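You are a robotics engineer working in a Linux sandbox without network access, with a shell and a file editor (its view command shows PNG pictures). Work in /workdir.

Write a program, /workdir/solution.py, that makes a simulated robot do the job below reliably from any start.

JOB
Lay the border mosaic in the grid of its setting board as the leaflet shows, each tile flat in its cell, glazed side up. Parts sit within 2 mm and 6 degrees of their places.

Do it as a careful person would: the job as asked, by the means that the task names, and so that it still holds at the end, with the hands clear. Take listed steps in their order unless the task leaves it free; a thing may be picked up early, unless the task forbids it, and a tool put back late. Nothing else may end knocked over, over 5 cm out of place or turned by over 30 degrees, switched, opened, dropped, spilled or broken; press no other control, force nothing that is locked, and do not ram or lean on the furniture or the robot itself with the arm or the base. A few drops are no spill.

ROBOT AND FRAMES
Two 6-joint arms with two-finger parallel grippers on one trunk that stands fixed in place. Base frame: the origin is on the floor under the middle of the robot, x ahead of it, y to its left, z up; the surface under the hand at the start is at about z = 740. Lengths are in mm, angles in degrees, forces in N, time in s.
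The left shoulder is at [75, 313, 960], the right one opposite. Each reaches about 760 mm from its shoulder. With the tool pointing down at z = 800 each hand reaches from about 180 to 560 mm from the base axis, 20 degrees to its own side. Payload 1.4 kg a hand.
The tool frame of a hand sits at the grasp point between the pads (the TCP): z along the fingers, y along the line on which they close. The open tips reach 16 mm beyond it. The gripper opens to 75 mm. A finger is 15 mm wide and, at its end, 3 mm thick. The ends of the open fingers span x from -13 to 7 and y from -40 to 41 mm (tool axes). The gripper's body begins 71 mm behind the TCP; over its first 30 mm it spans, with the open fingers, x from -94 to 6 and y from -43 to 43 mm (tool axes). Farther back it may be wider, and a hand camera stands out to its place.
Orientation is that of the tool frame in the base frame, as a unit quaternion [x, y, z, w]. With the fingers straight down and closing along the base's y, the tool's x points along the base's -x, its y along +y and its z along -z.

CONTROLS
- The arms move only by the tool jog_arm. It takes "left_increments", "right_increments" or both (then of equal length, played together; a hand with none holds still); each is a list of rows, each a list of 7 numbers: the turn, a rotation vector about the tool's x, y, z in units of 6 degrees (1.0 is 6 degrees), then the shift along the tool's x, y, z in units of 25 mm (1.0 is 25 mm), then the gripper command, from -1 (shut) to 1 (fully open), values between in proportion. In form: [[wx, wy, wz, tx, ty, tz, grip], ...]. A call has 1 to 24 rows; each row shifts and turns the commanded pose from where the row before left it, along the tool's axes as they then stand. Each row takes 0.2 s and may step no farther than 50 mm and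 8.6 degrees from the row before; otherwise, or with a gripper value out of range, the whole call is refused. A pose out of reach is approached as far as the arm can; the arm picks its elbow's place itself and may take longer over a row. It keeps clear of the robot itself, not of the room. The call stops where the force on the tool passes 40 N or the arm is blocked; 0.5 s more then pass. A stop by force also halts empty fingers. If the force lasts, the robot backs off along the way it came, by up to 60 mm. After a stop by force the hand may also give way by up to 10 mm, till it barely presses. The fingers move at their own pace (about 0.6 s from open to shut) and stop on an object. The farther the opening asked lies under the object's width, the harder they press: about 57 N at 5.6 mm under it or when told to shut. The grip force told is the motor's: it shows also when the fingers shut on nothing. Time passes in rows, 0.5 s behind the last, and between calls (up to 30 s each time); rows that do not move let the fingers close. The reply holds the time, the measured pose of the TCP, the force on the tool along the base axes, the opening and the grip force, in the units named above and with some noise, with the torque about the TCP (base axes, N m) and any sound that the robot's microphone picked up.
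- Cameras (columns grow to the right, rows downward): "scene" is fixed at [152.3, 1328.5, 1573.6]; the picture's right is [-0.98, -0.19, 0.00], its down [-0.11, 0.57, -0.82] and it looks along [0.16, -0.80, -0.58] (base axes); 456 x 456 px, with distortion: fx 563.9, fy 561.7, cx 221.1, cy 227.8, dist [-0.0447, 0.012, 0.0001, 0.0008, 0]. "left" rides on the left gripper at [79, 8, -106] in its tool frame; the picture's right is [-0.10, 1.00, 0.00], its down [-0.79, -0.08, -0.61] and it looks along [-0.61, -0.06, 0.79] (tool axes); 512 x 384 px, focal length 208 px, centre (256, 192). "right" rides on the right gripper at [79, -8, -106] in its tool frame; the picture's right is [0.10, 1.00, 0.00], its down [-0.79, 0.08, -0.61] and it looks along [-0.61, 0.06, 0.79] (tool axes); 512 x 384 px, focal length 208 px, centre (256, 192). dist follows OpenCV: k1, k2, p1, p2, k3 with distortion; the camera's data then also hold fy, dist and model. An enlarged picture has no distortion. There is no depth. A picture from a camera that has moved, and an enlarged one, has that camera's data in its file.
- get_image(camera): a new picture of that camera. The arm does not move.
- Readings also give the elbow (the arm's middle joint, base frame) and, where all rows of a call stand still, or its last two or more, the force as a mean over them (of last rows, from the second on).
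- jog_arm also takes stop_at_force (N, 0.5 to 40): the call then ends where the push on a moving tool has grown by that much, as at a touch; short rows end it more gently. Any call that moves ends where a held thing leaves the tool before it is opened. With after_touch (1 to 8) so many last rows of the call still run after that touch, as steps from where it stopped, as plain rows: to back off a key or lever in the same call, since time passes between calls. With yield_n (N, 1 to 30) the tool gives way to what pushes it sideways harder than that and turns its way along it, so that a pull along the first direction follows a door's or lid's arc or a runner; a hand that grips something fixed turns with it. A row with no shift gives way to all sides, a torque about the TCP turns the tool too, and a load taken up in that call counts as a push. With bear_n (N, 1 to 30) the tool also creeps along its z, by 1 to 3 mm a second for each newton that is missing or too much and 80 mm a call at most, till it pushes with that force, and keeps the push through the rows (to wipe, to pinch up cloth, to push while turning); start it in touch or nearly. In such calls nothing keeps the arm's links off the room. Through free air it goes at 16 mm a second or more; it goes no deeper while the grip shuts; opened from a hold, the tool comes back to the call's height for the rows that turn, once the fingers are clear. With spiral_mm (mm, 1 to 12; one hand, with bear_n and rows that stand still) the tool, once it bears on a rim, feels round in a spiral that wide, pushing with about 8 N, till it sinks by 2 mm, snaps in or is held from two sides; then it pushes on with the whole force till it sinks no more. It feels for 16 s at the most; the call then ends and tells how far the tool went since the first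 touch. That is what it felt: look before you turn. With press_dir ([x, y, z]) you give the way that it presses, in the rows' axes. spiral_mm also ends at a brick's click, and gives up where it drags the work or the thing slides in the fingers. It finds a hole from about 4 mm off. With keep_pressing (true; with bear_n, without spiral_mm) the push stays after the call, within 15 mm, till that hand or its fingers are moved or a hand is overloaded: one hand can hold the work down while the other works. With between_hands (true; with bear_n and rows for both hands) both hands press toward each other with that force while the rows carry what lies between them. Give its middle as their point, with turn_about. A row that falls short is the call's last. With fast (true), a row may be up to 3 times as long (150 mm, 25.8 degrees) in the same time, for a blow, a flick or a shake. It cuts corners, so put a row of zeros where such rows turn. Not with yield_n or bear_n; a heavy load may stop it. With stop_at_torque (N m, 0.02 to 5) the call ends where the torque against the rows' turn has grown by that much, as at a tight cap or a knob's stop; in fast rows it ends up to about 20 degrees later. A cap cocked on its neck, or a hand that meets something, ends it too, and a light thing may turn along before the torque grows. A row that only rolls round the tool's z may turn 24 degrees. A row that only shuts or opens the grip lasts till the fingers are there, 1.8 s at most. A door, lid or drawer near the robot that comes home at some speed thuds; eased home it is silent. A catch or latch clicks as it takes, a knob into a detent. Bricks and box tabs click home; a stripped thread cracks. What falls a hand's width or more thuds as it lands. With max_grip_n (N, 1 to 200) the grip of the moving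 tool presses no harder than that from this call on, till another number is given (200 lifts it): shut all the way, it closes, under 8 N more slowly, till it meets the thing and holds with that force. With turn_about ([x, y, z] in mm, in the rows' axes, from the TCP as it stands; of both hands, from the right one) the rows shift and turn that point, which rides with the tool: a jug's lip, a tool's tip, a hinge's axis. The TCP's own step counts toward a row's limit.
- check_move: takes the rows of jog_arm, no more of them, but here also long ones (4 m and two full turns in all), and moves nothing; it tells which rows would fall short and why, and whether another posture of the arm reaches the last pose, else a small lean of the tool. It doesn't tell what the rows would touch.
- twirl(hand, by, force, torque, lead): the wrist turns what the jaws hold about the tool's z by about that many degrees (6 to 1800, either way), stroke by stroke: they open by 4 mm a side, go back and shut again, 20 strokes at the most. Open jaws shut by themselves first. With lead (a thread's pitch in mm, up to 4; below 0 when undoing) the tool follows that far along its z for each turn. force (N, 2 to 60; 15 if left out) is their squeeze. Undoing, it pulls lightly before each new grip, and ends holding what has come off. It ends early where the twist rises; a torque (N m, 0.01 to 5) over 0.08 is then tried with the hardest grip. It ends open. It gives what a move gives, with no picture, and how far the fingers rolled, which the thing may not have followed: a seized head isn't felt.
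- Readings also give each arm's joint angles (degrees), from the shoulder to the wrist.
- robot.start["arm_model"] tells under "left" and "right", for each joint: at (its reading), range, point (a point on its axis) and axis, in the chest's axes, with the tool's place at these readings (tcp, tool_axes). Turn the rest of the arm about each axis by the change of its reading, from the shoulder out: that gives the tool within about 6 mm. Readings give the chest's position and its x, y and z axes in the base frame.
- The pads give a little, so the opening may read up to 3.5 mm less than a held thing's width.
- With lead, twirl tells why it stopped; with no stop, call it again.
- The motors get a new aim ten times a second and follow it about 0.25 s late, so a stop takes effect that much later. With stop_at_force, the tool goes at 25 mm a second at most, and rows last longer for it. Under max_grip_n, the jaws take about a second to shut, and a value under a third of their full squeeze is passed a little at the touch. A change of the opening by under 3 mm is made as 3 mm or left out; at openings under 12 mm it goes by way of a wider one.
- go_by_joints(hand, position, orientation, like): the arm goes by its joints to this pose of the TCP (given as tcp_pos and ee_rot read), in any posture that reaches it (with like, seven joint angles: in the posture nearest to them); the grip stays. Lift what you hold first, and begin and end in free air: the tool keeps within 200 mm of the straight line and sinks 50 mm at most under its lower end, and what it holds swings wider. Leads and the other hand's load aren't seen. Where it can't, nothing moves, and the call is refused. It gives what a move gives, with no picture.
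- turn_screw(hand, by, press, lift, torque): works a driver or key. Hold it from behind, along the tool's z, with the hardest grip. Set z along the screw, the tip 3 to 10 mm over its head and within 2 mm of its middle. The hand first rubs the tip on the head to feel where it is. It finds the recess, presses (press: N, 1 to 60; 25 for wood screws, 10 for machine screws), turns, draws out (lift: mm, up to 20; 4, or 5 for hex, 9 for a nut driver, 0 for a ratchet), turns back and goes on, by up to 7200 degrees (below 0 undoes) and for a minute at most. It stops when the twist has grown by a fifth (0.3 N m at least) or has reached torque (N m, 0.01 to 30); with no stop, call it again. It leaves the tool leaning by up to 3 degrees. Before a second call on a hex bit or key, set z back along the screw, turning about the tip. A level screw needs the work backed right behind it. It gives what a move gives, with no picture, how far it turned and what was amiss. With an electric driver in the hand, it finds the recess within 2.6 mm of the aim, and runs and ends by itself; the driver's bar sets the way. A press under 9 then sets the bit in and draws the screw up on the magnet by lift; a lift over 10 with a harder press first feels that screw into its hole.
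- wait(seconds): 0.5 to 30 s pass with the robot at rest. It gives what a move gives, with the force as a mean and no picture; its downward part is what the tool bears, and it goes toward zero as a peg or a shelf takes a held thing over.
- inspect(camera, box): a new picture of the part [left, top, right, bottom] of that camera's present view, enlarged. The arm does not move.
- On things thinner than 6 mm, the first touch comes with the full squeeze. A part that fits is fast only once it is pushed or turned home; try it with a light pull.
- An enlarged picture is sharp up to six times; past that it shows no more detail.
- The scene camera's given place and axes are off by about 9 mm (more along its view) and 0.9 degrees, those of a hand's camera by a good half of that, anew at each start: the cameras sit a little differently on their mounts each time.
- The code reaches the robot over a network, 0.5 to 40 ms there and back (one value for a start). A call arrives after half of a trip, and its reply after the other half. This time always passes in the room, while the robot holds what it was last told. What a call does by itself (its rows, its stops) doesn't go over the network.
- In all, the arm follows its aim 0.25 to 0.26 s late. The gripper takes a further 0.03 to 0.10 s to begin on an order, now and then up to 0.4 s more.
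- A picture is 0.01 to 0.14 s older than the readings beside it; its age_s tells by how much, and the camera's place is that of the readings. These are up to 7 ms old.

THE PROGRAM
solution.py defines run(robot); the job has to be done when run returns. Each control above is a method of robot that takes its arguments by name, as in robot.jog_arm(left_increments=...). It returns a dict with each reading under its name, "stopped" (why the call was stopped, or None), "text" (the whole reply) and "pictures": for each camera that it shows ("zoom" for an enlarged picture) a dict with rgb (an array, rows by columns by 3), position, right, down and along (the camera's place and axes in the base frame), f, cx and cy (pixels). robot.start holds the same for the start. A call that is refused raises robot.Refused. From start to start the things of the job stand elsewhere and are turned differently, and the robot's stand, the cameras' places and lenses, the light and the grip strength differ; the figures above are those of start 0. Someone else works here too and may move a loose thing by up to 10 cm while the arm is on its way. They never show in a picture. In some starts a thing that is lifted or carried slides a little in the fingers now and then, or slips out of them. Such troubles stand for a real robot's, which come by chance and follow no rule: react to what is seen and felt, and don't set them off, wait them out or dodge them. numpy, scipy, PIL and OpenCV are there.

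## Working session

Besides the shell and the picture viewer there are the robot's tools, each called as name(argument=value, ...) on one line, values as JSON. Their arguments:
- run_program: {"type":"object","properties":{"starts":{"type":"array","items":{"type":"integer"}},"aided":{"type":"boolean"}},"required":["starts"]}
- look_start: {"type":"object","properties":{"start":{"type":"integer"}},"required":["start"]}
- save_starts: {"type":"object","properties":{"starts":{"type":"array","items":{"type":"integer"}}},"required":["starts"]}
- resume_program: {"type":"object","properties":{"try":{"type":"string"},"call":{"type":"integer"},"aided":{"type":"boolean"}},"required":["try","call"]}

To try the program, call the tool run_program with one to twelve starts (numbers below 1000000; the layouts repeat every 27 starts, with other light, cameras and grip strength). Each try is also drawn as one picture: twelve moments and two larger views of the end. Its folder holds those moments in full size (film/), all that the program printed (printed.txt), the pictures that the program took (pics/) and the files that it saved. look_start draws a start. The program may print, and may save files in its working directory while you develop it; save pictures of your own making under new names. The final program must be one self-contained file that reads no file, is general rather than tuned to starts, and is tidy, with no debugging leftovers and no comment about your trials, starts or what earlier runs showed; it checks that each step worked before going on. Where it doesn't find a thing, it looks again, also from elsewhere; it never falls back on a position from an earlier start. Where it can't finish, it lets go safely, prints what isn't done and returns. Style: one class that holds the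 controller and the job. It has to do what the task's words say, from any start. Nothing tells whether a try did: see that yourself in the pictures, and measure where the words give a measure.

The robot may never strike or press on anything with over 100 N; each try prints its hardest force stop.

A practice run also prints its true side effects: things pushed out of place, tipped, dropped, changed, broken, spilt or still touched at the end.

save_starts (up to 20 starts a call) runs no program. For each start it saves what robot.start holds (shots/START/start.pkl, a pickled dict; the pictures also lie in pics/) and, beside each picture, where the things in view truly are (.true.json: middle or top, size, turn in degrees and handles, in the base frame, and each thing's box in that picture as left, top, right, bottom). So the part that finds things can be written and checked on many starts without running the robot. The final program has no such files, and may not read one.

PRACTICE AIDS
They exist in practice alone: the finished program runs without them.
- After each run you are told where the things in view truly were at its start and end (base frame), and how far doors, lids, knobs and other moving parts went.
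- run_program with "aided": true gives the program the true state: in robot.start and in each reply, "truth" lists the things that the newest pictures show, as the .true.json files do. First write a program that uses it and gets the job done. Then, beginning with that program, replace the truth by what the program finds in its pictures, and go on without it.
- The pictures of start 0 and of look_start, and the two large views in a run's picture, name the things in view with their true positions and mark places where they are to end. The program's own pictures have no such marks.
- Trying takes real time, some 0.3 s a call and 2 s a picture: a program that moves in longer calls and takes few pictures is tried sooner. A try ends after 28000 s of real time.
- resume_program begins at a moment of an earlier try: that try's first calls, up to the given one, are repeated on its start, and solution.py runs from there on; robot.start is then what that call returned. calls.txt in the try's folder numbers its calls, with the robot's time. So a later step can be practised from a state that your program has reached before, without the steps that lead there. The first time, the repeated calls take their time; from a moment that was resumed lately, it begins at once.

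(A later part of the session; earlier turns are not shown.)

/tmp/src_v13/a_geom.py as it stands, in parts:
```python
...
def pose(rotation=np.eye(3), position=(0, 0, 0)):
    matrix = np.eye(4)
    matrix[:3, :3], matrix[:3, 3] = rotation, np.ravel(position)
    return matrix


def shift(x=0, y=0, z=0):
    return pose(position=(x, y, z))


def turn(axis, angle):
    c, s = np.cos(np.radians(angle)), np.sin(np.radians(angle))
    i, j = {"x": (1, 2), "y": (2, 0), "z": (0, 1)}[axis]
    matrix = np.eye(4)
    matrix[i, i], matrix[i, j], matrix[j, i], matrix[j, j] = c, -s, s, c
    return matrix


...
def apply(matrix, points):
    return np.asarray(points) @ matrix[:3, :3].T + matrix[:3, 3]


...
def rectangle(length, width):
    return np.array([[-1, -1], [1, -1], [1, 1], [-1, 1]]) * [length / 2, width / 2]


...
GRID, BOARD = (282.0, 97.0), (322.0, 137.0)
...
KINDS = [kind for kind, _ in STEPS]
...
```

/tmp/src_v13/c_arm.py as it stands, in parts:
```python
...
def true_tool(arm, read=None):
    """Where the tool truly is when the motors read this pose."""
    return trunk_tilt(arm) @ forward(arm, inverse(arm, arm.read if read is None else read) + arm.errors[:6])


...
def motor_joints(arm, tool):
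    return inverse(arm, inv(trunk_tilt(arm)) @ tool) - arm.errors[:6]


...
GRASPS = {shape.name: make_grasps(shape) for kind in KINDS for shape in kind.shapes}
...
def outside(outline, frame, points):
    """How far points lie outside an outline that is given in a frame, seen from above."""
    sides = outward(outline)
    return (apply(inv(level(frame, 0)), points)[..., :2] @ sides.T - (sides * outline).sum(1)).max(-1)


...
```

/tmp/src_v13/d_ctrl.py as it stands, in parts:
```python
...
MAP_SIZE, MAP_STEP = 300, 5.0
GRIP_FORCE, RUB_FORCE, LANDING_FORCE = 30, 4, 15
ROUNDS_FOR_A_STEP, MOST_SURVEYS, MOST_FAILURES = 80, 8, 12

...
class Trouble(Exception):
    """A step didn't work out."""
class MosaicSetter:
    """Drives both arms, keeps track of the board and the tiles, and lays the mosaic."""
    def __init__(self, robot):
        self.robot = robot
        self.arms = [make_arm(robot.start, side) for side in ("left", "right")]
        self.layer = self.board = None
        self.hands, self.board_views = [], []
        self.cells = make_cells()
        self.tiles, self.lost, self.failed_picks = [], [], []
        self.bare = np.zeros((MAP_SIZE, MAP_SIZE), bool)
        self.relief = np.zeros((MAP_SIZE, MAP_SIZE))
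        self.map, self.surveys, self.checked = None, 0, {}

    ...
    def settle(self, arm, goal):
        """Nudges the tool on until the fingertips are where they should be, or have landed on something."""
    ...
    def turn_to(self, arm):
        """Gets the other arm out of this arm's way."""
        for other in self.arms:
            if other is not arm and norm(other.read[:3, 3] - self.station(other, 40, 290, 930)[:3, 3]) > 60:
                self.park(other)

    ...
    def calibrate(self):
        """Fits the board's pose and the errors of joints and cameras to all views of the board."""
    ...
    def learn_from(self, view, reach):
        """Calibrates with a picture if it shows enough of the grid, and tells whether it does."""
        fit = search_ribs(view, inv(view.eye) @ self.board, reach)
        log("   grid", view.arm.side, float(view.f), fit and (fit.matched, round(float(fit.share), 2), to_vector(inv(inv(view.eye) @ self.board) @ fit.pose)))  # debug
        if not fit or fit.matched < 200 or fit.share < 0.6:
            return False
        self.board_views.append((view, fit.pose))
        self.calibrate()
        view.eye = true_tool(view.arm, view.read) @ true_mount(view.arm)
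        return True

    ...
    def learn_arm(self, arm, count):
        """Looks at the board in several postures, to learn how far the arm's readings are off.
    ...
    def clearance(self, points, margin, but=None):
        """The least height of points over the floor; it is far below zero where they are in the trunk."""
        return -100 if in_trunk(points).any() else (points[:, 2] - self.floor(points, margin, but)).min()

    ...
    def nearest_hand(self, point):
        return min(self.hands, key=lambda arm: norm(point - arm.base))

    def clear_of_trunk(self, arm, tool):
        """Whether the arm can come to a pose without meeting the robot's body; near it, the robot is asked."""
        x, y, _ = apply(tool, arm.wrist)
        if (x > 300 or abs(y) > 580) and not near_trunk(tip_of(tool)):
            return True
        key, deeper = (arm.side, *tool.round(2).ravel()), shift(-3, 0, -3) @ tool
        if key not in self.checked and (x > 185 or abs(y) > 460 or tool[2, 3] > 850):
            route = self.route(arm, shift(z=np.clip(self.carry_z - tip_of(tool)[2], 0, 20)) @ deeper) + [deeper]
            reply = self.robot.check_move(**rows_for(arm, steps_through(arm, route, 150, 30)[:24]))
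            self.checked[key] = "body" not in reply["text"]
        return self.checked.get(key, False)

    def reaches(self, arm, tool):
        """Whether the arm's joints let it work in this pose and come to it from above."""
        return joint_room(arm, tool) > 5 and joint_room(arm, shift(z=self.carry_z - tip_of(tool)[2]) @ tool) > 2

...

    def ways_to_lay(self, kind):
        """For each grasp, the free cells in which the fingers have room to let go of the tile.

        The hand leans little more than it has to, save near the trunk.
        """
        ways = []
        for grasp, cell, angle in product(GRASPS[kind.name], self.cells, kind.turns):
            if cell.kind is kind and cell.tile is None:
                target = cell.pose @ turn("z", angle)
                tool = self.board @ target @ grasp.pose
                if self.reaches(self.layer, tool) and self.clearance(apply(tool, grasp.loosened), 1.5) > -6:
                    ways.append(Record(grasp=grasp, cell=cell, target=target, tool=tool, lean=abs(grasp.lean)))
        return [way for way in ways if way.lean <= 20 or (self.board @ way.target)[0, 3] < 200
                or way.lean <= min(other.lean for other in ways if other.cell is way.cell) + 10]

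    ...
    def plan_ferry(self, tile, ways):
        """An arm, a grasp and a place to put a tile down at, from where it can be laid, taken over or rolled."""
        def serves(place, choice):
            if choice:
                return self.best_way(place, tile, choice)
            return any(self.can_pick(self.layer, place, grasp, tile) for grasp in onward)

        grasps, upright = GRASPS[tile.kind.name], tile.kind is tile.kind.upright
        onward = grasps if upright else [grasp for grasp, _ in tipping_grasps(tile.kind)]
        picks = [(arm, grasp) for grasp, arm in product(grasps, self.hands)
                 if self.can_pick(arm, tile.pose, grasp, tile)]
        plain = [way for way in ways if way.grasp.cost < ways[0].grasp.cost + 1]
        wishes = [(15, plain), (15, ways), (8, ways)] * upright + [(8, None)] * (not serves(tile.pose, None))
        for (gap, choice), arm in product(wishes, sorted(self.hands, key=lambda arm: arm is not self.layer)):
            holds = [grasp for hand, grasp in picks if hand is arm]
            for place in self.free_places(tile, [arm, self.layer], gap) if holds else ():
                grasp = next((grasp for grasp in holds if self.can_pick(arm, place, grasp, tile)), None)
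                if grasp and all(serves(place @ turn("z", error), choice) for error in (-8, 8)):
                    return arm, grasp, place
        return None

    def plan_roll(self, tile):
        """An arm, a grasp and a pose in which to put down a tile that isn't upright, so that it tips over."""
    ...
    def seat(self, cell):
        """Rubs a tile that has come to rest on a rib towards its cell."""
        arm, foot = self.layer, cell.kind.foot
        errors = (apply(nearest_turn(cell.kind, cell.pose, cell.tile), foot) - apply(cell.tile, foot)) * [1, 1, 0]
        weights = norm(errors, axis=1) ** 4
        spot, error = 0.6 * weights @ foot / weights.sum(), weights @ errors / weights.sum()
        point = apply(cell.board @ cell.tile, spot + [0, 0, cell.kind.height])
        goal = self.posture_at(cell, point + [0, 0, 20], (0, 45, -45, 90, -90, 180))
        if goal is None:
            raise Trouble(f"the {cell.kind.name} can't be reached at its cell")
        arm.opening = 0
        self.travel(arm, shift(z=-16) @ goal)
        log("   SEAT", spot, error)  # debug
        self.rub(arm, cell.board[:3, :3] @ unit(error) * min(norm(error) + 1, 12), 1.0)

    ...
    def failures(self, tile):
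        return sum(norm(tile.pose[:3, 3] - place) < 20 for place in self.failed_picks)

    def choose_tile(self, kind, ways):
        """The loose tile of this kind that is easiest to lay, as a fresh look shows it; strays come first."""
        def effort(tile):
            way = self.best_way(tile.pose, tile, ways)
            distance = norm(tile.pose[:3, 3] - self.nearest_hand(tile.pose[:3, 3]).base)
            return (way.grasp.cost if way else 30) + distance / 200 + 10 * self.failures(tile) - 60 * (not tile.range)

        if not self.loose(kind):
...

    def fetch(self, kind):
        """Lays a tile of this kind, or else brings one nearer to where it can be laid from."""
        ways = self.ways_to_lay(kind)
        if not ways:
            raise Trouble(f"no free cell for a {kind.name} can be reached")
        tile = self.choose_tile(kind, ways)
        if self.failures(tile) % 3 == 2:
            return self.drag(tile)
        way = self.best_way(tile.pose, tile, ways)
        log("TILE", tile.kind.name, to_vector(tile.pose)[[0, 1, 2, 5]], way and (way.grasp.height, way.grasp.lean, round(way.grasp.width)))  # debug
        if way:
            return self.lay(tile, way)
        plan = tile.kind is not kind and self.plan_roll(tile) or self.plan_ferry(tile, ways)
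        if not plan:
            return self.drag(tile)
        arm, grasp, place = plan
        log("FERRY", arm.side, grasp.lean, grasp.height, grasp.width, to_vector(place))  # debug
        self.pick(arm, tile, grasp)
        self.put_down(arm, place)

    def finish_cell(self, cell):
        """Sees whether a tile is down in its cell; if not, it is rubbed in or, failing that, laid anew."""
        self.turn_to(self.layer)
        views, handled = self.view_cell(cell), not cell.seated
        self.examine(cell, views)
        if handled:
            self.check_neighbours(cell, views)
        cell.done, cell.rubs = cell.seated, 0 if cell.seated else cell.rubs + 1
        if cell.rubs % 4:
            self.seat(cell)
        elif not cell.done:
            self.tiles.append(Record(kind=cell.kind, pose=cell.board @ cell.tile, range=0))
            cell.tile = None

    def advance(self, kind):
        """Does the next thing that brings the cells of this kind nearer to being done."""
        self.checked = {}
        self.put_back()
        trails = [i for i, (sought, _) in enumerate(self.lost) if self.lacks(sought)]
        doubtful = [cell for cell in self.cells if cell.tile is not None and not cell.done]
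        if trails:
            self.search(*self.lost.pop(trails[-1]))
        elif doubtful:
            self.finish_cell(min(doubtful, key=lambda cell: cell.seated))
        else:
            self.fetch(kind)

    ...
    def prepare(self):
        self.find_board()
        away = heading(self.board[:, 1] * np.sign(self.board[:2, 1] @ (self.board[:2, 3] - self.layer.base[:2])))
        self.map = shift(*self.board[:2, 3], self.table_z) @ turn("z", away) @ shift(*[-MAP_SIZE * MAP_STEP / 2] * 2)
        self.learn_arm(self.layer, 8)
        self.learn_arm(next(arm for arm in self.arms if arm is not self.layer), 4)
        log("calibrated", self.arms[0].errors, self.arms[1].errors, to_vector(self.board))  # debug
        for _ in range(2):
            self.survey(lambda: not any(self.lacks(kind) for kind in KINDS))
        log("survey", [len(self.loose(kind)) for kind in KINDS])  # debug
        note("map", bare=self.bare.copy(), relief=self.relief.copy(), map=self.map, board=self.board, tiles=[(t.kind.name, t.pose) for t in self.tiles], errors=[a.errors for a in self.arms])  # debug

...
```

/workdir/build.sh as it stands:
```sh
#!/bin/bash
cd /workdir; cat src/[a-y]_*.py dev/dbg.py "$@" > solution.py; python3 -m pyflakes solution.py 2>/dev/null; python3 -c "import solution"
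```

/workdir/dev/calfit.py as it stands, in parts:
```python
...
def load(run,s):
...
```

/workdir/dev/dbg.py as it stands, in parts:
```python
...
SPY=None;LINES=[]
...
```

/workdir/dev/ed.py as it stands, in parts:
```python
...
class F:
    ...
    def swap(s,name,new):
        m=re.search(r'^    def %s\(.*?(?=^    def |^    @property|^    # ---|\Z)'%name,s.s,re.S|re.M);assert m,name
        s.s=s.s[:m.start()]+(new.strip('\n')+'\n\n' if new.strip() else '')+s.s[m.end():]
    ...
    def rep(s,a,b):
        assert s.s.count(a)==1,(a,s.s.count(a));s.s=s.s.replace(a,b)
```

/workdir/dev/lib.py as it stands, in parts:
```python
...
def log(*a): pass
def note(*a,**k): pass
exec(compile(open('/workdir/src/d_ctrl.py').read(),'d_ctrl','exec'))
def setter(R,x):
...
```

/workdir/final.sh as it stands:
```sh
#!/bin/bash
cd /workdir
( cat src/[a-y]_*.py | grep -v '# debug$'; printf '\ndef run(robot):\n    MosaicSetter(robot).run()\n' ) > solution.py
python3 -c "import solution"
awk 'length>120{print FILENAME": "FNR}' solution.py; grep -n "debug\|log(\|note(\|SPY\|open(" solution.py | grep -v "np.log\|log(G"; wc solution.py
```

View /workdir/pics/z.png

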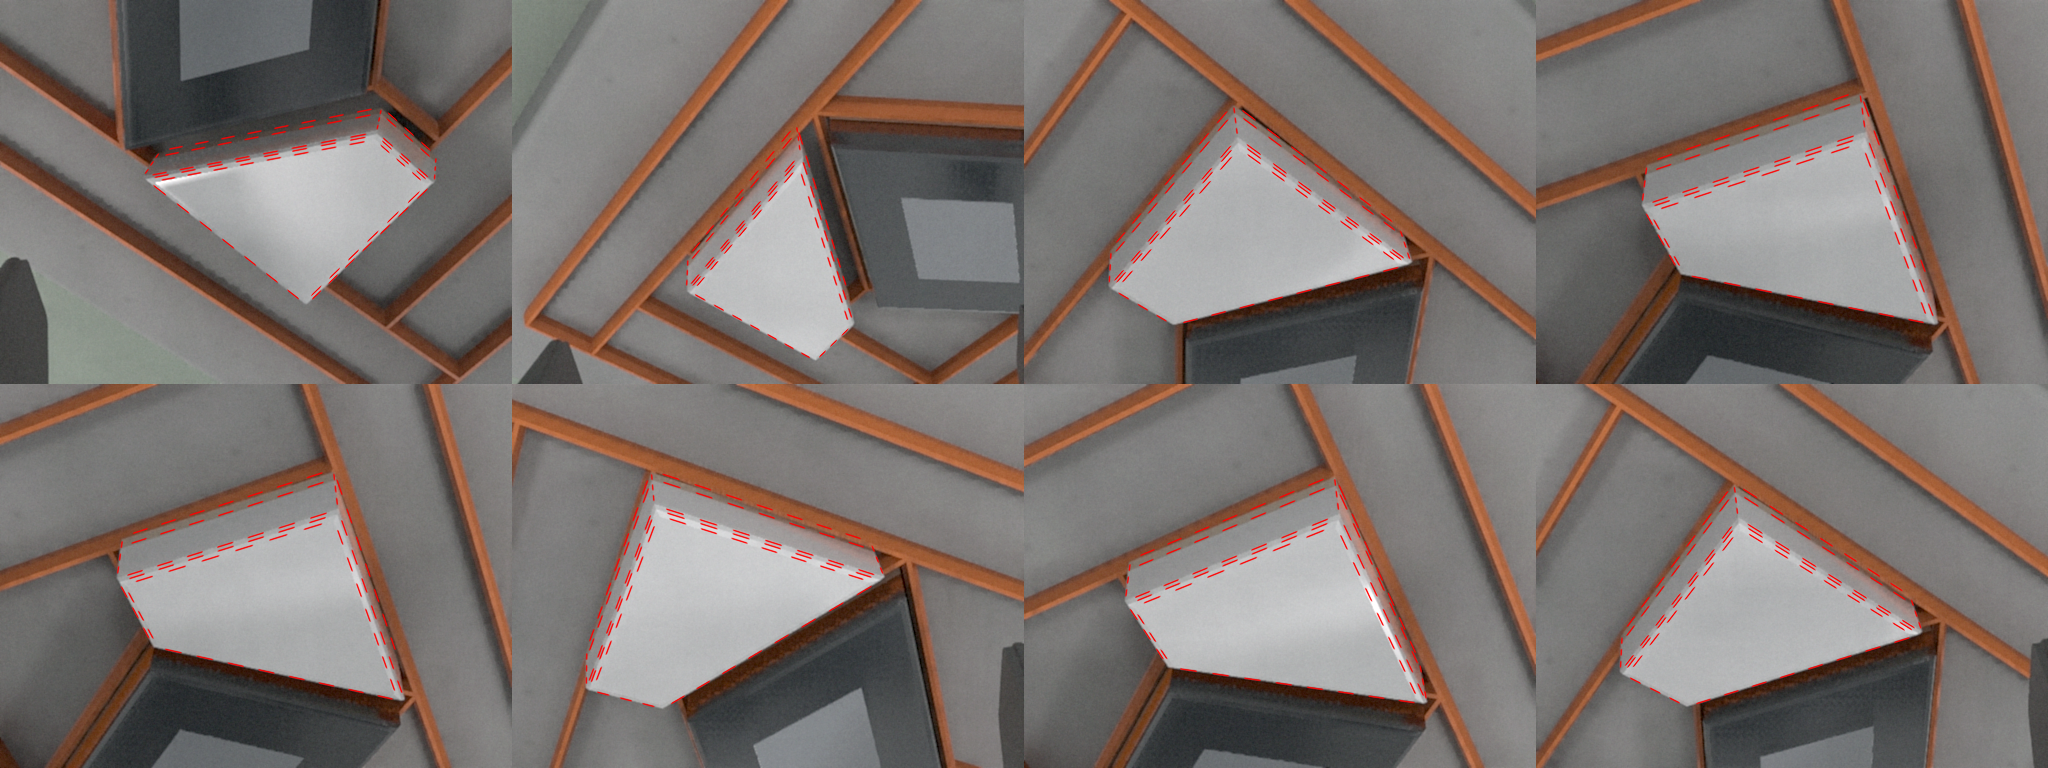

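```bash
cd /workdir; cat > /tmp/ed5.py <<'E'
exec(open('dev/ed.py').read())
with F('src/d_ctrl.py') as f:
    f.rep("self.hands, self.board_views = [], []","self.board_views = []")
    f.rep("        self.calibrate()\n        self.hands.append(arm)\n","        self.calibrate()\n")
    f.rep('''    def clear_of_trunk(self''','''    def layer_for(self, cell):
        """The arm that works at a cell: the one nearer to the board, save where it would have to stretch."""
        arm, point = self.nearest_hand(self.board[:3, 3]), apply(self.board, cell.pose[:3, 3])
        return arm if norm(point[:2] - arm.base[:2]) < EASY_REACH else self.nearest_hand(point)

    def clear_of_trunk(self''')
    f.rep("GRIP_FORCE, RUB_FORCE, LANDING_FORCE = 30, 4, 15\n","EASY_REACH = 485\nGRIP_FORCE, RUB_FORCE, LANDING_FORCE = 30, 4, 15\n")
    f.swap('ways_to_lay','''    def ways_to_lay(self, kind, cells):
        """The grasps and cells with which the fingers have room to let go of a tile, the best ones first.

        The hand leans little more than it has to, save near the trunk or to keep the elbow bent.
        """
        ways = []
        for grasp, cell, angle in product(GRASPS[kind.name], cells, kind.turns):
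            target = cell.pose @ turn("z", angle)
            tool = self.board @ target @ grasp.pose
            if self.reaches(self.layer, tool) and self.clearance(apply(tool, grasp.loosened), 1.5) > -6:
                cost = grasp.cost + max(50 - motor_joints(self.layer, tool)[2], 0) / 2
                ways.append(Record(grasp=grasp, cell=cell, target=target, tool=tool, lean=abs(grasp.lean), cost=cost))
        return [way for way in sorted(ways, key=lambda way: way.cost)
                if way.lean <= 20 or (self.board @ way.target)[0, 3] < 200
                or way.lean <= min(other.lean for other in ways if other.cell is way.cell) + 10]

    def choose_layer(self, kind):
        """Settles which arm lays the next tile of this kind, and gives its ways; an arm does its own cells first."""
        free = [cell for cell in self.cells if cell.kind is kind and cell.tile is None]
        for any_cell, arm in product((False, True), sorted(self.arms, key=lambda arm: arm is not self.layer)):
            self.layer = arm
            ways = self.ways_to_lay(kind, [cell for cell in free if any_cell or self.layer_for(cell) is arm])
            if ways:
                return ways
        self.layer = self.layer_for(free[0])
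        return []
''')
    f.rep("if way.grasp.cost < ways[0].grasp.cost + 1]","if way.cost < ways[0].cost + 1]")
    f.rep('''            distance = norm(tile.pose[:3, 3] - self.nearest_hand(tile.pose[:3, 3]).base)
            return (way.grasp.cost if way else 30) + distance / 200 + 10 * self.failures(tile) - 60 * (not tile.range)
''','''            distance = norm(tile.pose[:3, 3] - self.layer.base)
            return (way.cost if way else 30) + distance / 200 + 10 * self.failures(tile) - 60 * (not tile.range)
''')
    f.rep('''    def fetch(self, kind):
        """Lays a tile of this kind, or else brings one nearer to where it can be laid from."""
        ways = self.ways_to_lay(kind)
        if not ways:
            raise Trouble(f"no free cell for a {kind.name} can be reached")
        tile = self.choose_tile(kind, ways)
''','''    def tile_in_the_way(self, kind):
        """The loose tile on the board that lies nearest to a free cell of this kind."""
        spots = [apply(self.board, cell.pose[:3, 3]) for cell in self.cells if cell.kind is kind and cell.tile is None]
        tiles = [tile for tile in self.tiles if outside(rectangle(*BOARD), self.board, tile.pose[:3, 3]) < 20]
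        if not tiles:
            raise Trouble(f"no free cell for a {kind.name} can be reached")
        return min(tiles, key=lambda tile: norm(spots - tile.pose[:3, 3], axis=1).min())

    def fetch(self, kind):
        """Lays a tile of this kind, or else brings one nearer to where it can be laid from, or clears the way."""
        ways = self.choose_layer(kind)
        tile = self.choose_tile(kind, ways) if ways else self.tile_in_the_way(kind)
''')
    f.rep("plan = tile.kind is not kind and self.plan_roll(tile)","plan = tile.kind is not tile.kind.upright and self.plan_roll(tile)")
    f.rep('''        self.turn_to(self.layer)
        views, handled''','''        self.layer = self.layer_for(cell)
        self.turn_to(self.layer)
        views, handled''')
    f.rep("self.finish_cell(min(doubtful, key=lambda cell: cell.seated))","self.finish_cell(min(doubtful, key=lambda cell: (cell.seated, self.layer_for(cell) is not self.layer)))")
    f.rep('''        self.learn_arm(next(arm for arm in self.arms if arm is not self.layer), 4)
''','''        other = next(arm for arm in self.arms if arm is not self.layer)
        self.learn_arm(other, 8 if any(self.layer_for(cell) is other for cell in self.cells) else 4)
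''')
    f.rep('''        """Rubs a tile that has come to rest on a rib towards its cell."""''','''        """Rubs a tile that has come to rest on a rib towards its cell; each new stroke is longer, as the arm gives."""''')
    f.rep("min(norm(error) + 1, 12), 1.0)","min(norm(error) + 3 * (cell.rubs % 4) - 2, 12), 1.0)")
    f.rep('''log("TILE", tile.kind.name,''','''log("TILE", self.layer.side, tile.kind.name,''')
s=open('src/d_ctrl.py').read().replace('self.hands','self.arms');open('src/d_ctrl.py','w').write(s)
E
python3 /tmp/ed5.py; grep -n "self.layer" src/d_ctrl.py | cut -c1-150; cat > /tmp/k.py <<'E'
__name__='x';exec(open('/workdir/dev/t60.py').read())
m=MosaicSetter(Record(start=pickle.load(open('/workdir/shots/21/start.pkl','rb'))));L=m.arms[0];m.layer=L
L.errors,B,L.table_colour,m.map=pickle.load(open('/tmp/s21.pkl','rb'))
for dx,dy in((0,0),(50,0),(-50,50)):
  m.board=shift(dx,dy)@B;print(m.board[:2,3])
  for c in m.cells:c.tile=None
  for k in KINDS:
    while any(c.kind is k and c.tile is None for c in m.cells):
        ways=m.choose_layer(k)
        if not ways: print('  NONE',k.name);break
        w=ways[0];c=w.cell;p=(m.board@c.pose)[:2,3]
        d=norm(p-m.layer.base[:2])
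        if d>455 or m.layer is not L: print('  ',k.name,m.layer.side,p.round(),round(d),sum(x.cell is c for x in ways),w.grasp.lean,w.grasp.height,round(motor_joints(m.layer,w.tool)[2]))
        c.tile=c.pose@shift(z=-.8);c.seated=True
E
python3 /tmp/k.py
```

```text
24:        self.layer = self.board = None
222:                self.layer = arm
249:        section = None if arm is self.layer else apply(self.board, at_height(inset(rectangle(*GRID), -35), 0))
454:            arm = self.layer if near_board or norm(spot - self.layer.base) < 540 else self.nearest_hand(spot)
535:        arm, corners = self.layer, apply(self.board @ cell.pose, cell.kind.foot)
560:            if self.reaches(self.layer, tool) and self.clearance(apply(tool, grasp.loosened), 1.5) > -6:
561:                cost = grasp.cost + max(50 - motor_joints(self.layer, tool)[2], 0) / 2
570:        for any_cell, arm in product((False, True), sorted(self.arms, key=lambda arm: arm is not self.layer)):
571:            self.layer = arm
572:            ways = self.ways_to_lay(kind, [cell for cell in free if any_cell or self.layer_for(cell) is arm])
575:        self.layer = self.layer_for(free[0])
580:        if tile.kind is tile.kind.upright and norm(place[:2, 3] - self.layer.base[:2]) < 620:
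583:                if self.can_pick(self.layer, place, group[0].grasp, tile):
585:                        if self.clear_of_trunk(self.layer, way.tool):
620:            return any(self.can_pick(self.layer, place, grasp, tile) for grasp in onward)
628:        for (gap, choice), arm in product(wishes, sorted(self.arms, key=lambda arm: arm is not self.layer)):
630:            for place in self.free_places(tile, [arm, self.layer], gap) if holds else ():
842:        arm, laid = self.layer, self.neighbours(cell)
884:        arm, kind = self.layer, way.cell.kind
894:        arm = self.layer
906:        arm, load, cell = self.layer, self.layer.load, way.cell
925:        arm, cell = self.layer, way.cell
954:        arm, views = self.layer, []
999:        note("examine", views=views, kind=kind, prior=cell.tile, fit=fit.pose, shape=fit.kind, cell=cell.pose, laid=[(k.name, t) for k, t in self.
1034:        arm, foot = self.layer, cell.kind.foot
1062:            distance = norm(tile.pose[:3, 3] - self.layer.base)
1072:        arm = self.layer if way else self.nearest_hand(point)
1098:        log("TILE", self.layer.side, tile.kind.name, to_vector(tile.pose)[[0, 1, 2, 5]], way and (way.grasp.height, way.grasp.lean, round(way.gra
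1111:        self.layer = self.layer_for(cell)
1112:        self.turn_to(self.layer)
1133:            self.finish_cell(min(doubtful, key=lambda cell: (cell.seated, self.layer_for(cell) is not self.layer)))
1144:        away = heading(self.board[:, 1] * np.sign(self.board[:2, 1] @ (self.board[:2, 3] - self.layer.base[:2])))
1146:        self.learn_arm(self.layer, 8)
1147:        other = next(arm for arm in self.arms if arm is not self.layer)
1148:        self.learn_arm(other, 8 if any(self.layer_for(cell) is other for cell in self.cells) else 4)
[447.88  50.72]
   lozenge right [448. -14.] 482 44 0 3.5 56
   white corner right [429. -39.] 452 17 0 3.5 67
   white corner left [467.  10.] 500 12 10 3.5 58
   yellow corner left [429.  10.] 469 5 10 3.5 73
   yellow corner right [467. -39.] 484 7 10 3.5 68
   wide bar left [448.  37.] 468 26 0 3.5 58
   narrow bar left [448.  60.] 456 30 0 3.5 65
   narrow bar right [448. -62.] 456 26 0 3.5 66
   narrow bar right [448. -81.] 446 36 0 3.5 71
   pencil right [489. -20.] 513 24 10 6.5 53
   pencil left [489. 121.] 464 84 0 6.5 78
   pencil left [407. -20.] 472 32 0 6.5 52
[497.88  50.72]
   lozenge left [498. 127.] 471 28 0 3.5 57
   lozenge right [498. -14.] 523 20 0 3.5 48
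   white corner right [479. -39.] 494 17 10 3.5 59
   white corner left [479. 102.] 463 28 0 3.5 78
   white corner left [517. 151.] 480 36 0 3.5 59
   white corner left [517.  10.] 541 16 -20 3.5 66
   yellow corner left [517. 102.] 498 8 10 3.5 52
   yellow corner left [479.  10.] 509 4 10 3.5 51
   yellow corner right [517. -39.] 527 6 20 3.5 55
   wide bar left [498.  37.] 511 20 -10 3.5 69
   narrow bar left [498.  79.] 490 28 0 3.5 69
   narrow bar left [498.  60.] 499 20 10 3.5 54
   narrow bar right [498. -81.] 490 32 0 3.5 69
   narrow bar right [498. -62.] 499 24 10 3.5 55
   pencil right [457. -20.] 486 30 0 6.5 54
   pencil right [539. -20.] 555 14 -20 6.5 54
   pencil left [539. 121.] 511 62 0 6.5 55
[397.88 100.72]
   yellow corner left [417.  11.] 459 4 0 6.5 60
   narrow bar left [398. -12.] 460 22 0 3.5 60
   narrow bar left [398. -31.] 473 18 0 3.5 51
   pencil left [439.  30.] 465 44 0 6.5 59
```

save_starts(starts=[48,75,102,129])

```text
shots/48: start.pkl, pics/000_scene.true.json, pics/000_right.true.json, pics/000_left.true.json
shots/75: start.pkl, pics/000_scene.true.json, pics/000_right.true.json, pics/000_left.true.json
shots/102: start.pkl, pics/000_scene.true.json, pics/000_right.true.json, pics/000_left.true.json
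shots/129: start.pkl, pics/000_scene.true.json, pics/000_right.true.json, pics/000_left.true.json
```

```bash
cd /workdir; python3 - <<'E'
import pickle
K={s:[round(float(x),1) for x in pickle.load(open(f'shots/{s}/start.pkl','rb'))['pictures']['scene']['position']] for s in (48,75,102,129)}
print(K)
open('dev/e42.py','w').write(f'KEYS={K}\n'+'''
def main(robot):
    s=min(KEYS,key=lambda k:norm(np.array(KEYS[k])-robot.start['pictures']['scene']['position']))
    m=MosaicSetter(robot);m.prepare()
    R={k.name:[c for c in m.cells if c.kind is k and m.layer_for(c).side=='right'] for k in KINDS}
    names={48:['lozenge','white corner','yellow corner'],75:['narrow bar','pencil'],102:['lozenge','white corner'],129:['lozenge','white corner']}[s]
    m.cells=[c for n in names for c in R[n]];print(s,len(m.cells))
    if s in (102,129):
        _lower=MosaicSetter.lower;once=[1]
        def lower(self,way,recheck):
            ok=_lower(self,way,recheck)
            if ok and way.cell.kind.name=='white corner' and once:
                once.pop();self.settle(self.layer,shift(0,-3.2,0)@true_tool(self.layer));log('FORCED')
                if s==102: way.cell.rubs=3
            return ok
        MosaicSetter.lower=lower
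    while not all(c.done for c in m.cells) and SPY.n<400:
        kind=next(c.kind for c in m.cells if not c.done)
        try: m.advance(kind)
        except (Trouble,robot.Refused) as e: pass
    for l in LINES:
        if any(k in l for k in('survey','TILE','DRAG','FERRY','TROUBLE','FOUND','LAID','RELEASE','FORCED','SEAT')): print(l[:115])
''')
E
./build.sh dev/e42.py
```

```text
{48: [-243.4, 1068.8, 2259.2], 75: [30.9, 800.0, 1570.4], 102: [202.7, 752.8, 1684.7], 129: [-0.2, 1230.6, 1592.2]}
```

run_program(starts=[48,75,102,129], aided=true)

```text
start 48: the program ran to its end; ended at 326 s after 289 calls; force stops 0; side effects: none; picture: runs/048_start48/film.png
truly, at the start (base frame, mm): wide bar tile middle [304.0, 194.0, 745.0], turned -117.0 degrees; lozenge tile middle [723.0, -241.0, 745.0], turned -7.0 degrees; narrow bar tile middle [500.0, 432.0, 745.0], turned 105.0 degrees; narrow bar tile middle [389.0, -327.0, 745.0], turned 49.0 degrees; corner tile middle [339.0, -190.0, 745.0], turned 75.0 degrees; corner tile middle [387.0, -250.0, 745.0], turned -135.0 degrees; corner tile middle [455.0, 272.0, 745.0], turned -116.0 degrees; corner tile middle [577.0, 389.0, 745.0], turned 171.0 degrees; pencil tile middle [335.0, -61.0, 747.0], turned -60.0 degrees; pencil tile middle [569.0, -34.0, 747.0], turned -76.0 degrees; wide bar tile middle [365.0, 340.0, 745.0], turned -102.0 degrees; lozenge tile middle [671.0, 538.0, 745.0], turned -110.0 degrees; narrow bar tile middle [611.0, 117.0, 745.0], turned -60.0 degrees; narrow bar tile middle [428.0, -171.0, 745.0], turned -76.0 degrees; corner tile middle [678.0, 378.0, 745.0], turned -140.0 degrees; corner tile middle [586.0, 204.0, 745.0], turned 68.0 degrees
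truly, at the end (base frame, mm): wide bar tile middle [304.0, 194.0, 745.0], turned -117.0 degrees; lozenge tile middle [458.0, -15.0, 767.0], turned -91.0 degrees; narrow bar tile middle [500.0, 432.0, 745.0], turned 105.0 degrees; narrow bar tile middle [389.0, -327.0, 745.0], turned 49.0 degrees; corner tile middle [441.0, -34.0, 767.0], turned 90.0 degrees; corner tile middle [387.0, -250.0, 745.0], turned -135.0 degrees; corner tile middle [455.0, 272.0, 745.0], turned -116.0 degrees; corner tile middle [577.0, 389.0, 745.0], turned 171.0 degrees; pencil tile middle [335.0, -61.0, 747.0], turned -60.0 degrees; pencil tile middle [569.0, -34.0, 747.0], turned -76.0 degrees; wide bar tile middle [365.0, 340.0, 745.0], turned -102.0 degrees; lozenge tile middle [671.0, 538.0, 745.0], turned -110.0 degrees; narrow bar tile middle [611.0, 117.0, 745.0], turned -60.0 degrees; narrow bar tile middle [428.0, -171.0, 745.0], turned -76.0 degrees; corner tile middle [678.0, 378.0, 745.0], turned -140.0 degrees; corner tile middle [586.0, 204.0, 745.0], turned 68.0 degrees
48 3
  99  120.4 survey [2, 4, 4, 2, 4, 4]
 103  128.4 TILE right lozenge [ 712.69 -243.23  741.39  174.62] None
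 103  128.4 DRAG right 35.00 [-150.    0.    0.]
 125  162.2 TILE right lozenge [ 546.15 -245.9   741.39  169.77] (3.5, 10, 36)
 164  193.1    RELEASE 2 [-0.53 -0.06  5.2  -0.41  0.38 -0.4 ]
 176  206.4 LAID lozenge [ 0.08 -0.05 -0.71  0.03  0.5  -0.48] [-0.9  -0.7  -0.52 -0.72] 0.59
 179  211.7 TILE right white corner [ 322.64 -196.26  741.39 -107.12] (3.5, 0, 30)
 201  228.9    RELEASE 1 [-0.25 -0.18  4.93 -0.14  0.45 -0.09]
 211  238.4 LAID white corner [ 2.2  -0.97  2.57 -1.   -5.95  0.94] [2.3  0.6  4.07 3.51] 0.53
 212  240.8    SEAT [-3.25 -2.72  0.  ] [-2.3   1.06  0.  ]
 228  261.4 LAID white corner [-0.99 -0.37 -0.94 -0.17  0.14  0.02] [-1.   -0.86 -0.93 -1.03] 0.62
 232  267.0 TILE right yellow corner [ 536.07 -170.27  741.39  -64.98] (3.5, 10, 30)
 263  291.8    RELEASE 1 [-0.39 -0.14  7.23 -0.26  0.18  0.06]
 274  302.4 LAID yellow corner [ 2.97 -0.54  1.86  0.05 -7.42 -0.07] [ 1.91  3.42  3.45 -0.89] 0.52
 275  307.1    SEAT [-0.81 -0.68  0.  ] [-2.98  0.54  0.  ]
 289  325.8 LAID yellow corner [-0.63  0.16 -0.74 -0.1   0.11  0.07] [-0.71 -0.73 -0.78 -0.72] 0.57
calls 289 sim 325.8 real 469 cpu 32

start 75: the program ran to its end; ended at 328 s after 321 calls; force stops 0; side effects: none; picture: runs/048_start75/film.png
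truly, at the start (base frame, mm): wide bar tile middle [304.0, 194.0, 745.0], turned -117.0 degrees; lozenge tile middle [723.0, -241.0, 745.0], turned -7.0 degrees; narrow bar tile middle [500.0, 432.0, 745.0], turned 105.0 degrees; narrow bar tile middle [389.0, -327.0, 745.0], turned 49.0 degrees; corner tile middle [339.0, -190.0, 745.0], turned 75.0 degrees; corner tile middle [387.0, -250.0, 745.0], turned -135.0 degrees; corner tile middle [455.0, 272.0, 745.0], turned -116.0 degrees; corner tile middle [577.0, 389.0, 745.0], turned 171.0 degrees; pencil tile middle [335.0, -61.0, 747.0], turned -60.0 degrees; pencil tile middle [569.0, -34.0, 747.0], turned -76.0 degrees; wide bar tile middle [365.0, 340.0, 745.0], turned -102.0 degrees; lozenge tile middle [671.0, 538.0, 745.0], turned -110.0 degrees; narrow bar tile middle [611.0, 117.0, 745.0], turned -60.0 degrees; narrow bar tile middle [428.0, -171.0, 745.0], turned -76.0 degrees; corner tile middle [678.0, 378.0, 745.0], turned -140.0 degrees; corner tile middle [586.0, 204.0, 745.0], turned 68.0 degrees
truly, at the end (base frame, mm): wide bar tile middle [304.0, 194.0, 745.0], turned -117.0 degrees; lozenge tile middle [723.0, -241.0, 745.0], turned -7.0 degrees; narrow bar tile middle [500.0, 432.0, 745.0], turned 105.0 degrees; narrow bar tile middle [458.0, -63.0, 767.0], turned 90.0 degrees; corner tile middle [455.0, 272.0, 745.0], turned -116.0 degrees; corner tile middle [577.0, 389.0, 745.0], turned 171.0 degrees; pencil tile middle [499.0, -21.0, 769.0], turned 90.0 degrees; pencil tile middle [569.0, -34.0, 747.0], turned -76.0 degrees; wide bar tile middle [365.0, 340.0, 745.0], turned -102.0 degrees; lozenge tile middle [671.0, 538.0, 745.0], turned -110.0 degrees; narrow bar tile middle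 [611.0, 117.0, 745.0], turned -60.0 degrees; narrow bar tile middle [458.0, -81.0, 767.0], turned 90.0 degrees; corner tile middle [678.0, 378.0, 745.0], turned -140.0 degrees; corner tile middle [586.0, 204.0, 745.0], turned 68.0 degrees; corner tile middle [543.0, -163.0, 745.0], turned -66.0 degrees; corner tile middle [458.0, 513.0, 745.0], turned -167.0 degrees
75 3
 107  128.7 survey [2, 4, 4, 2, 4, 4]
 111  135.6 TILE right narrow bar [ 374.21 -329.64  741.63   50.02] (3.5, 0, 16)
 175  183.1    RELEASE 1 [ 0.16 -0.21  5.88  0.01 -0.27 -0.34]
 185  192.7 LAID narrow bar [ 0.15 -0.5  -0.92 -0.   -0.41  0.05] [-0.98 -0.86 -0.87 -0.98] 0.48
 188  200.0 TILE right narrow bar [ 414.71 -175.08  741.63  104.59] (3.5, 0, 64)
 249  248.0    RELEASE 5 [-0.09 -0.39  4.95  0.02 -0.19 -0.01]
 260  258.5 LAID narrow bar [  3.19   0.02   1.94  -0.05 -14.95  -0.  ] [-0.1   4.03  3.98 -0.15] 0.45
 261  261.2    SEAT [-1.57  0.14  0.  ] [-3.28 -0.02  0.  ]
 275  279.9 LAID narrow bar [-1.22 -0.05 -0.57 -0.16  4.14  0.05] [ 0.09 -1.06 -1.23 -0.08] 0.46
 278  287.1 TILE right pencil [320.68 -60.49 741.63 119.12] (3.5, 10, 12)
 311  316.6    RELEASE 2 [ 0.07  0.3   6.09  1.37 -0.18 -0.25]
 321  328.3 LAID pencil [ 0.1   0.43 -0.92 -0.11 -0.08 -0.08] [-1.   -0.81 -0.84 -1.03] 0.54
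calls 321 sim 328.3 real 504 cpu 39

start 102: the program ran to its end; ended at 298 s after 278 calls; force stops 0; side effects: none; picture: runs/048_start102/film.png
truly, at the start (base frame, mm): wide bar tile middle [304.0, 194.0, 745.0], turned -117.0 degrees; lozenge tile middle [723.0, -241.0, 745.0], turned -7.0 degrees; narrow bar tile middle [500.0, 432.0, 745.0], turned 105.0 degrees; narrow bar tile middle [389.0, -327.0, 745.0], turned 49.0 degrees; corner tile middle [339.0, -190.0, 745.0], turned 75.0 degrees; corner tile middle [387.0, -250.0, 745.0], turned -135.0 degrees; corner tile middle [455.0, 272.0, 745.0], turned -116.0 degrees; corner tile middle [577.0, 389.0, 745.0], turned 171.0 degrees; pencil tile middle [335.0, -61.0, 747.0], turned -60.0 degrees; pencil tile middle [569.0, -34.0, 747.0], turned -76.0 degrees; wide bar tile middle [365.0, 340.0, 745.0], turned -102.0 degrees; lozenge tile middle [671.0, 538.0, 745.0], turned -110.0 degrees; narrow bar tile middle [611.0, 117.0, 745.0], turned -60.0 degrees; narrow bar tile middle [428.0, -171.0, 745.0], turned -76.0 degrees; corner tile middle [678.0, 378.0, 745.0], turned -140.0 degrees; corner tile middle [586.0, 204.0, 745.0], turned 68.0 degrees
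truly, at the end (base frame, mm): wide bar tile middle [304.0, 194.0, 745.0], turned -117.0 degrees; lozenge tile middle [458.0, -15.0, 767.0], turned -90.0 degrees; narrow bar tile middle [500.0, 432.0, 745.0], turned 105.0 degrees; narrow bar tile middle [389.0, -327.0, 745.0], turned 49.0 degrees; corner tile middle [441.0, -35.0, 767.0], turned 90.0 degrees; corner tile middle [455.0, 272.0, 745.0], turned -116.0 degrees; corner tile middle [577.0, 389.0, 745.0], turned 171.0 degrees; pencil tile middle [335.0, -61.0, 747.0], turned -60.0 degrees; pencil tile middle [569.0, -34.0, 747.0], turned -76.0 degrees; wide bar tile middle [365.0, 340.0, 745.0], turned -102.0 degrees; lozenge tile middle [671.0, 538.0, 745.0], turned -110.0 degrees; narrow bar tile middle [611.0, 117.0, 745.0], turned -60.0 degrees; narrow bar tile middle [428.0, -171.0, 745.0], turned -76.0 degrees; corner tile middle [678.0, 378.0, 745.0], turned -140.0 degrees; corner tile middle [586.0, 204.0, 745.0], turned 68.0 degrees; corner tile middle [543.0, -163.0, 745.0], turned -66.0 degrees
102 2
 106  125.1 survey [2, 4, 4, 2, 4, 4]
 110  133.2 TILE right lozenge [ 711.25 -244.9   741.28  174.62] None
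 110  133.2 DRAG right 35.00 [-150.    0.    0.]
 131  166.2 TILE right lozenge [ 546.56 -245.34  741.28  174.62] (3.5, 10, 36)
 170  195.6    RELEASE 3 [ 0.22 -0.3   6.21 -0.07 -0.1  -0.21]
 182  208.8 LAID lozenge [ 0.15  0.38 -0.78  0.14  0.49 -0.  ] [-0.97 -0.71 -0.59 -0.86] 0.58
 185  214.0 TILE right white corner [ 322.33 -197.39  741.28 -107.12] (3.5, 0, 30)
 210  234.0    RELEASE 1 [ 0.24  0.33  5.17 -0.22 -0.12 -0.1 ]
 214  237.1 FORCED
 225  247.0 LAID white corner [ 3.4  -0.2   2.96 -0.59 -5.99  1.1 ] [2.81 0.88 4.38 4.03] 0.51
 225  247.0 TILE right white corner [426.76 -46.03 766.22 -89.22] None
 225  247.0 FERRY right 0 3.50 30.50 [330.51  -4.7  741.28   0.     0.   -89.28]
 241  269.1 TILE right white corner [331.42  -0.38 741.28 -89.06] (3.5, 0, 30)
 268  289.2    RELEASE 1 [ 0.29 -0.15  5.25 -0.05  0.08 -0.05]
 278  298.4 LAID white corner [-0.03 -0.09 -0.89 -0.15 -0.14  0.12] [-0.93 -0.9  -0.82 -0.9 ] 0.60
calls 278 sim 298.4 real 438 cpu 30

start 129: the program ran to its end; ended at 258 s after 230 calls; force stops 0; side effects: none; picture: runs/048_start129/film.png
truly, at the start (base frame, mm): wide bar tile middle [304.0, 194.0, 745.0], turned -117.0 degrees; lozenge tile middle [723.0, -241.0, 745.0], turned -7.0 degrees; narrow bar tile middle [500.0, 432.0, 745.0], turned 105.0 degrees; narrow bar tile middle [389.0, -327.0, 745.0], turned 49.0 degrees; corner tile middle [339.0, -190.0, 745.0], turned 75.0 degrees; corner tile middle [387.0, -250.0, 745.0], turned -135.0 degrees; corner tile middle [455.0, 272.0, 745.0], turned -116.0 degrees; corner tile middle [577.0, 389.0, 745.0], turned 171.0 degrees; pencil tile middle [335.0, -61.0, 747.0], turned -60.0 degrees; pencil tile middle [569.0, -34.0, 747.0], turned -76.0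 degrees; wide bar tile middle [365.0, 340.0, 745.0], turned -102.0 degrees; lozenge tile middle [671.0, 538.0, 745.0], turned -110.0 degrees; narrow bar tile middle [611.0, 117.0, 745.0], turned -60.0 degrees; narrow bar tile middle [428.0, -171.0, 745.0], turned -76.0 degrees; corner tile middle [678.0, 378.0, 745.0], turned -140.0 degrees; corner tile middle [586.0, 204.0, 745.0], turned 68.0 degrees
truly, at the end (base frame, mm): wide bar tile middle [304.0, 194.0, 745.0], turned -117.0 degrees; lozenge tile middle [457.0, -15.0, 767.0], turned -90.0 degrees; narrow bar tile middle [500.0, 432.0, 745.0], turned 105.0 degrees; narrow bar tile middle [389.0, -327.0, 745.0], turned 49.0 degrees; corner tile middle [441.0, -34.0, 767.0], turned 90.0 degrees; corner tile middle [387.0, -250.0, 745.0], turned -135.0 degrees; corner tile middle [455.0, 272.0, 745.0], turned -116.0 degrees; corner tile middle [577.0, 389.0, 745.0], turned 171.0 degrees; pencil tile middle [335.0, -61.0, 747.0], turned -60.0 degrees; pencil tile middle [569.0, -34.0, 747.0], turned -76.0 degrees; wide bar tile middle [365.0, 340.0, 745.0], turned -102.0 degrees; lozenge tile middle [671.0, 538.0, 745.0], turned -110.0 degrees; narrow bar tile middle [611.0, 117.0, 745.0], turned -60.0 degrees; narrow bar tile middle [428.0, -171.0, 745.0], turned -76.0 degrees; corner tile middle [678.0, 378.0, 745.0], turned -140.0 degrees; corner tile middle [586.0, 204.0, 745.0], turned 68.0 degrees
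129 2
 100  118.6 survey [2, 4, 4, 2, 4, 4]
 104  126.8 TILE right lozenge [ 709.39 -242.93  742.55  174.62] None
 104  126.8 DRAG right 35.00 [-150.    0.    0.]
 123  156.3 TILE right lozenge [ 545.91 -242.43  742.55  169.77] (3.5, 10, 36)
 155  182.0    RELEASE 1 [-0.48 -0.1   5.02 -0.23  0.91 -0.25]
 167  195.3 LAID lozenge [-0.29  0.53 -0.85  0.17  0.82  0.02] [-1.17 -0.76 -0.53 -0.94] 0.48
 170  200.6 TILE right white corner [ 323.28 -194.2   742.55 -107.12] (3.5, 0, 30)
 200  223.0    RELEASE 1 [-0.25 -0.01  5.51  0.2   0.1   0.07]
 204  226.1 FORCED
 214  234.9 LAID white corner [ 2.95  0.1   2.46  0.6  -4.27  0.62] [2.67 0.74 3.24 3.55] 0.49
 215  237.6    SEAT [-0.69 -0.83  0.  ] [-2.97 -0.08  0.  ]
 230  257.4 LAID white corner [-0.59 -0.66  0.51  1.04  1.4   0.04] [ 0.82  0.8  -0.02  0.54] 0.51
calls 230 sim 257.4 real 375 cpu 27
```

```bash
cd /workdir && ./final.sh && wc solution.py && cp solution.py /tmp/final_v14.py && cp -r src /tmp/src_v14 && ls runs 2>/dev/null | tail -5; ls; nproc
```

```text
  2086  13345 110384 solution.py
  2086  13345 110384 solution.py
045_start23
048_start102
048_start129
048_start48
048_start75
build.sh
dev
final.sh
pics
runs
shots
solution.py
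src
start0
2
```

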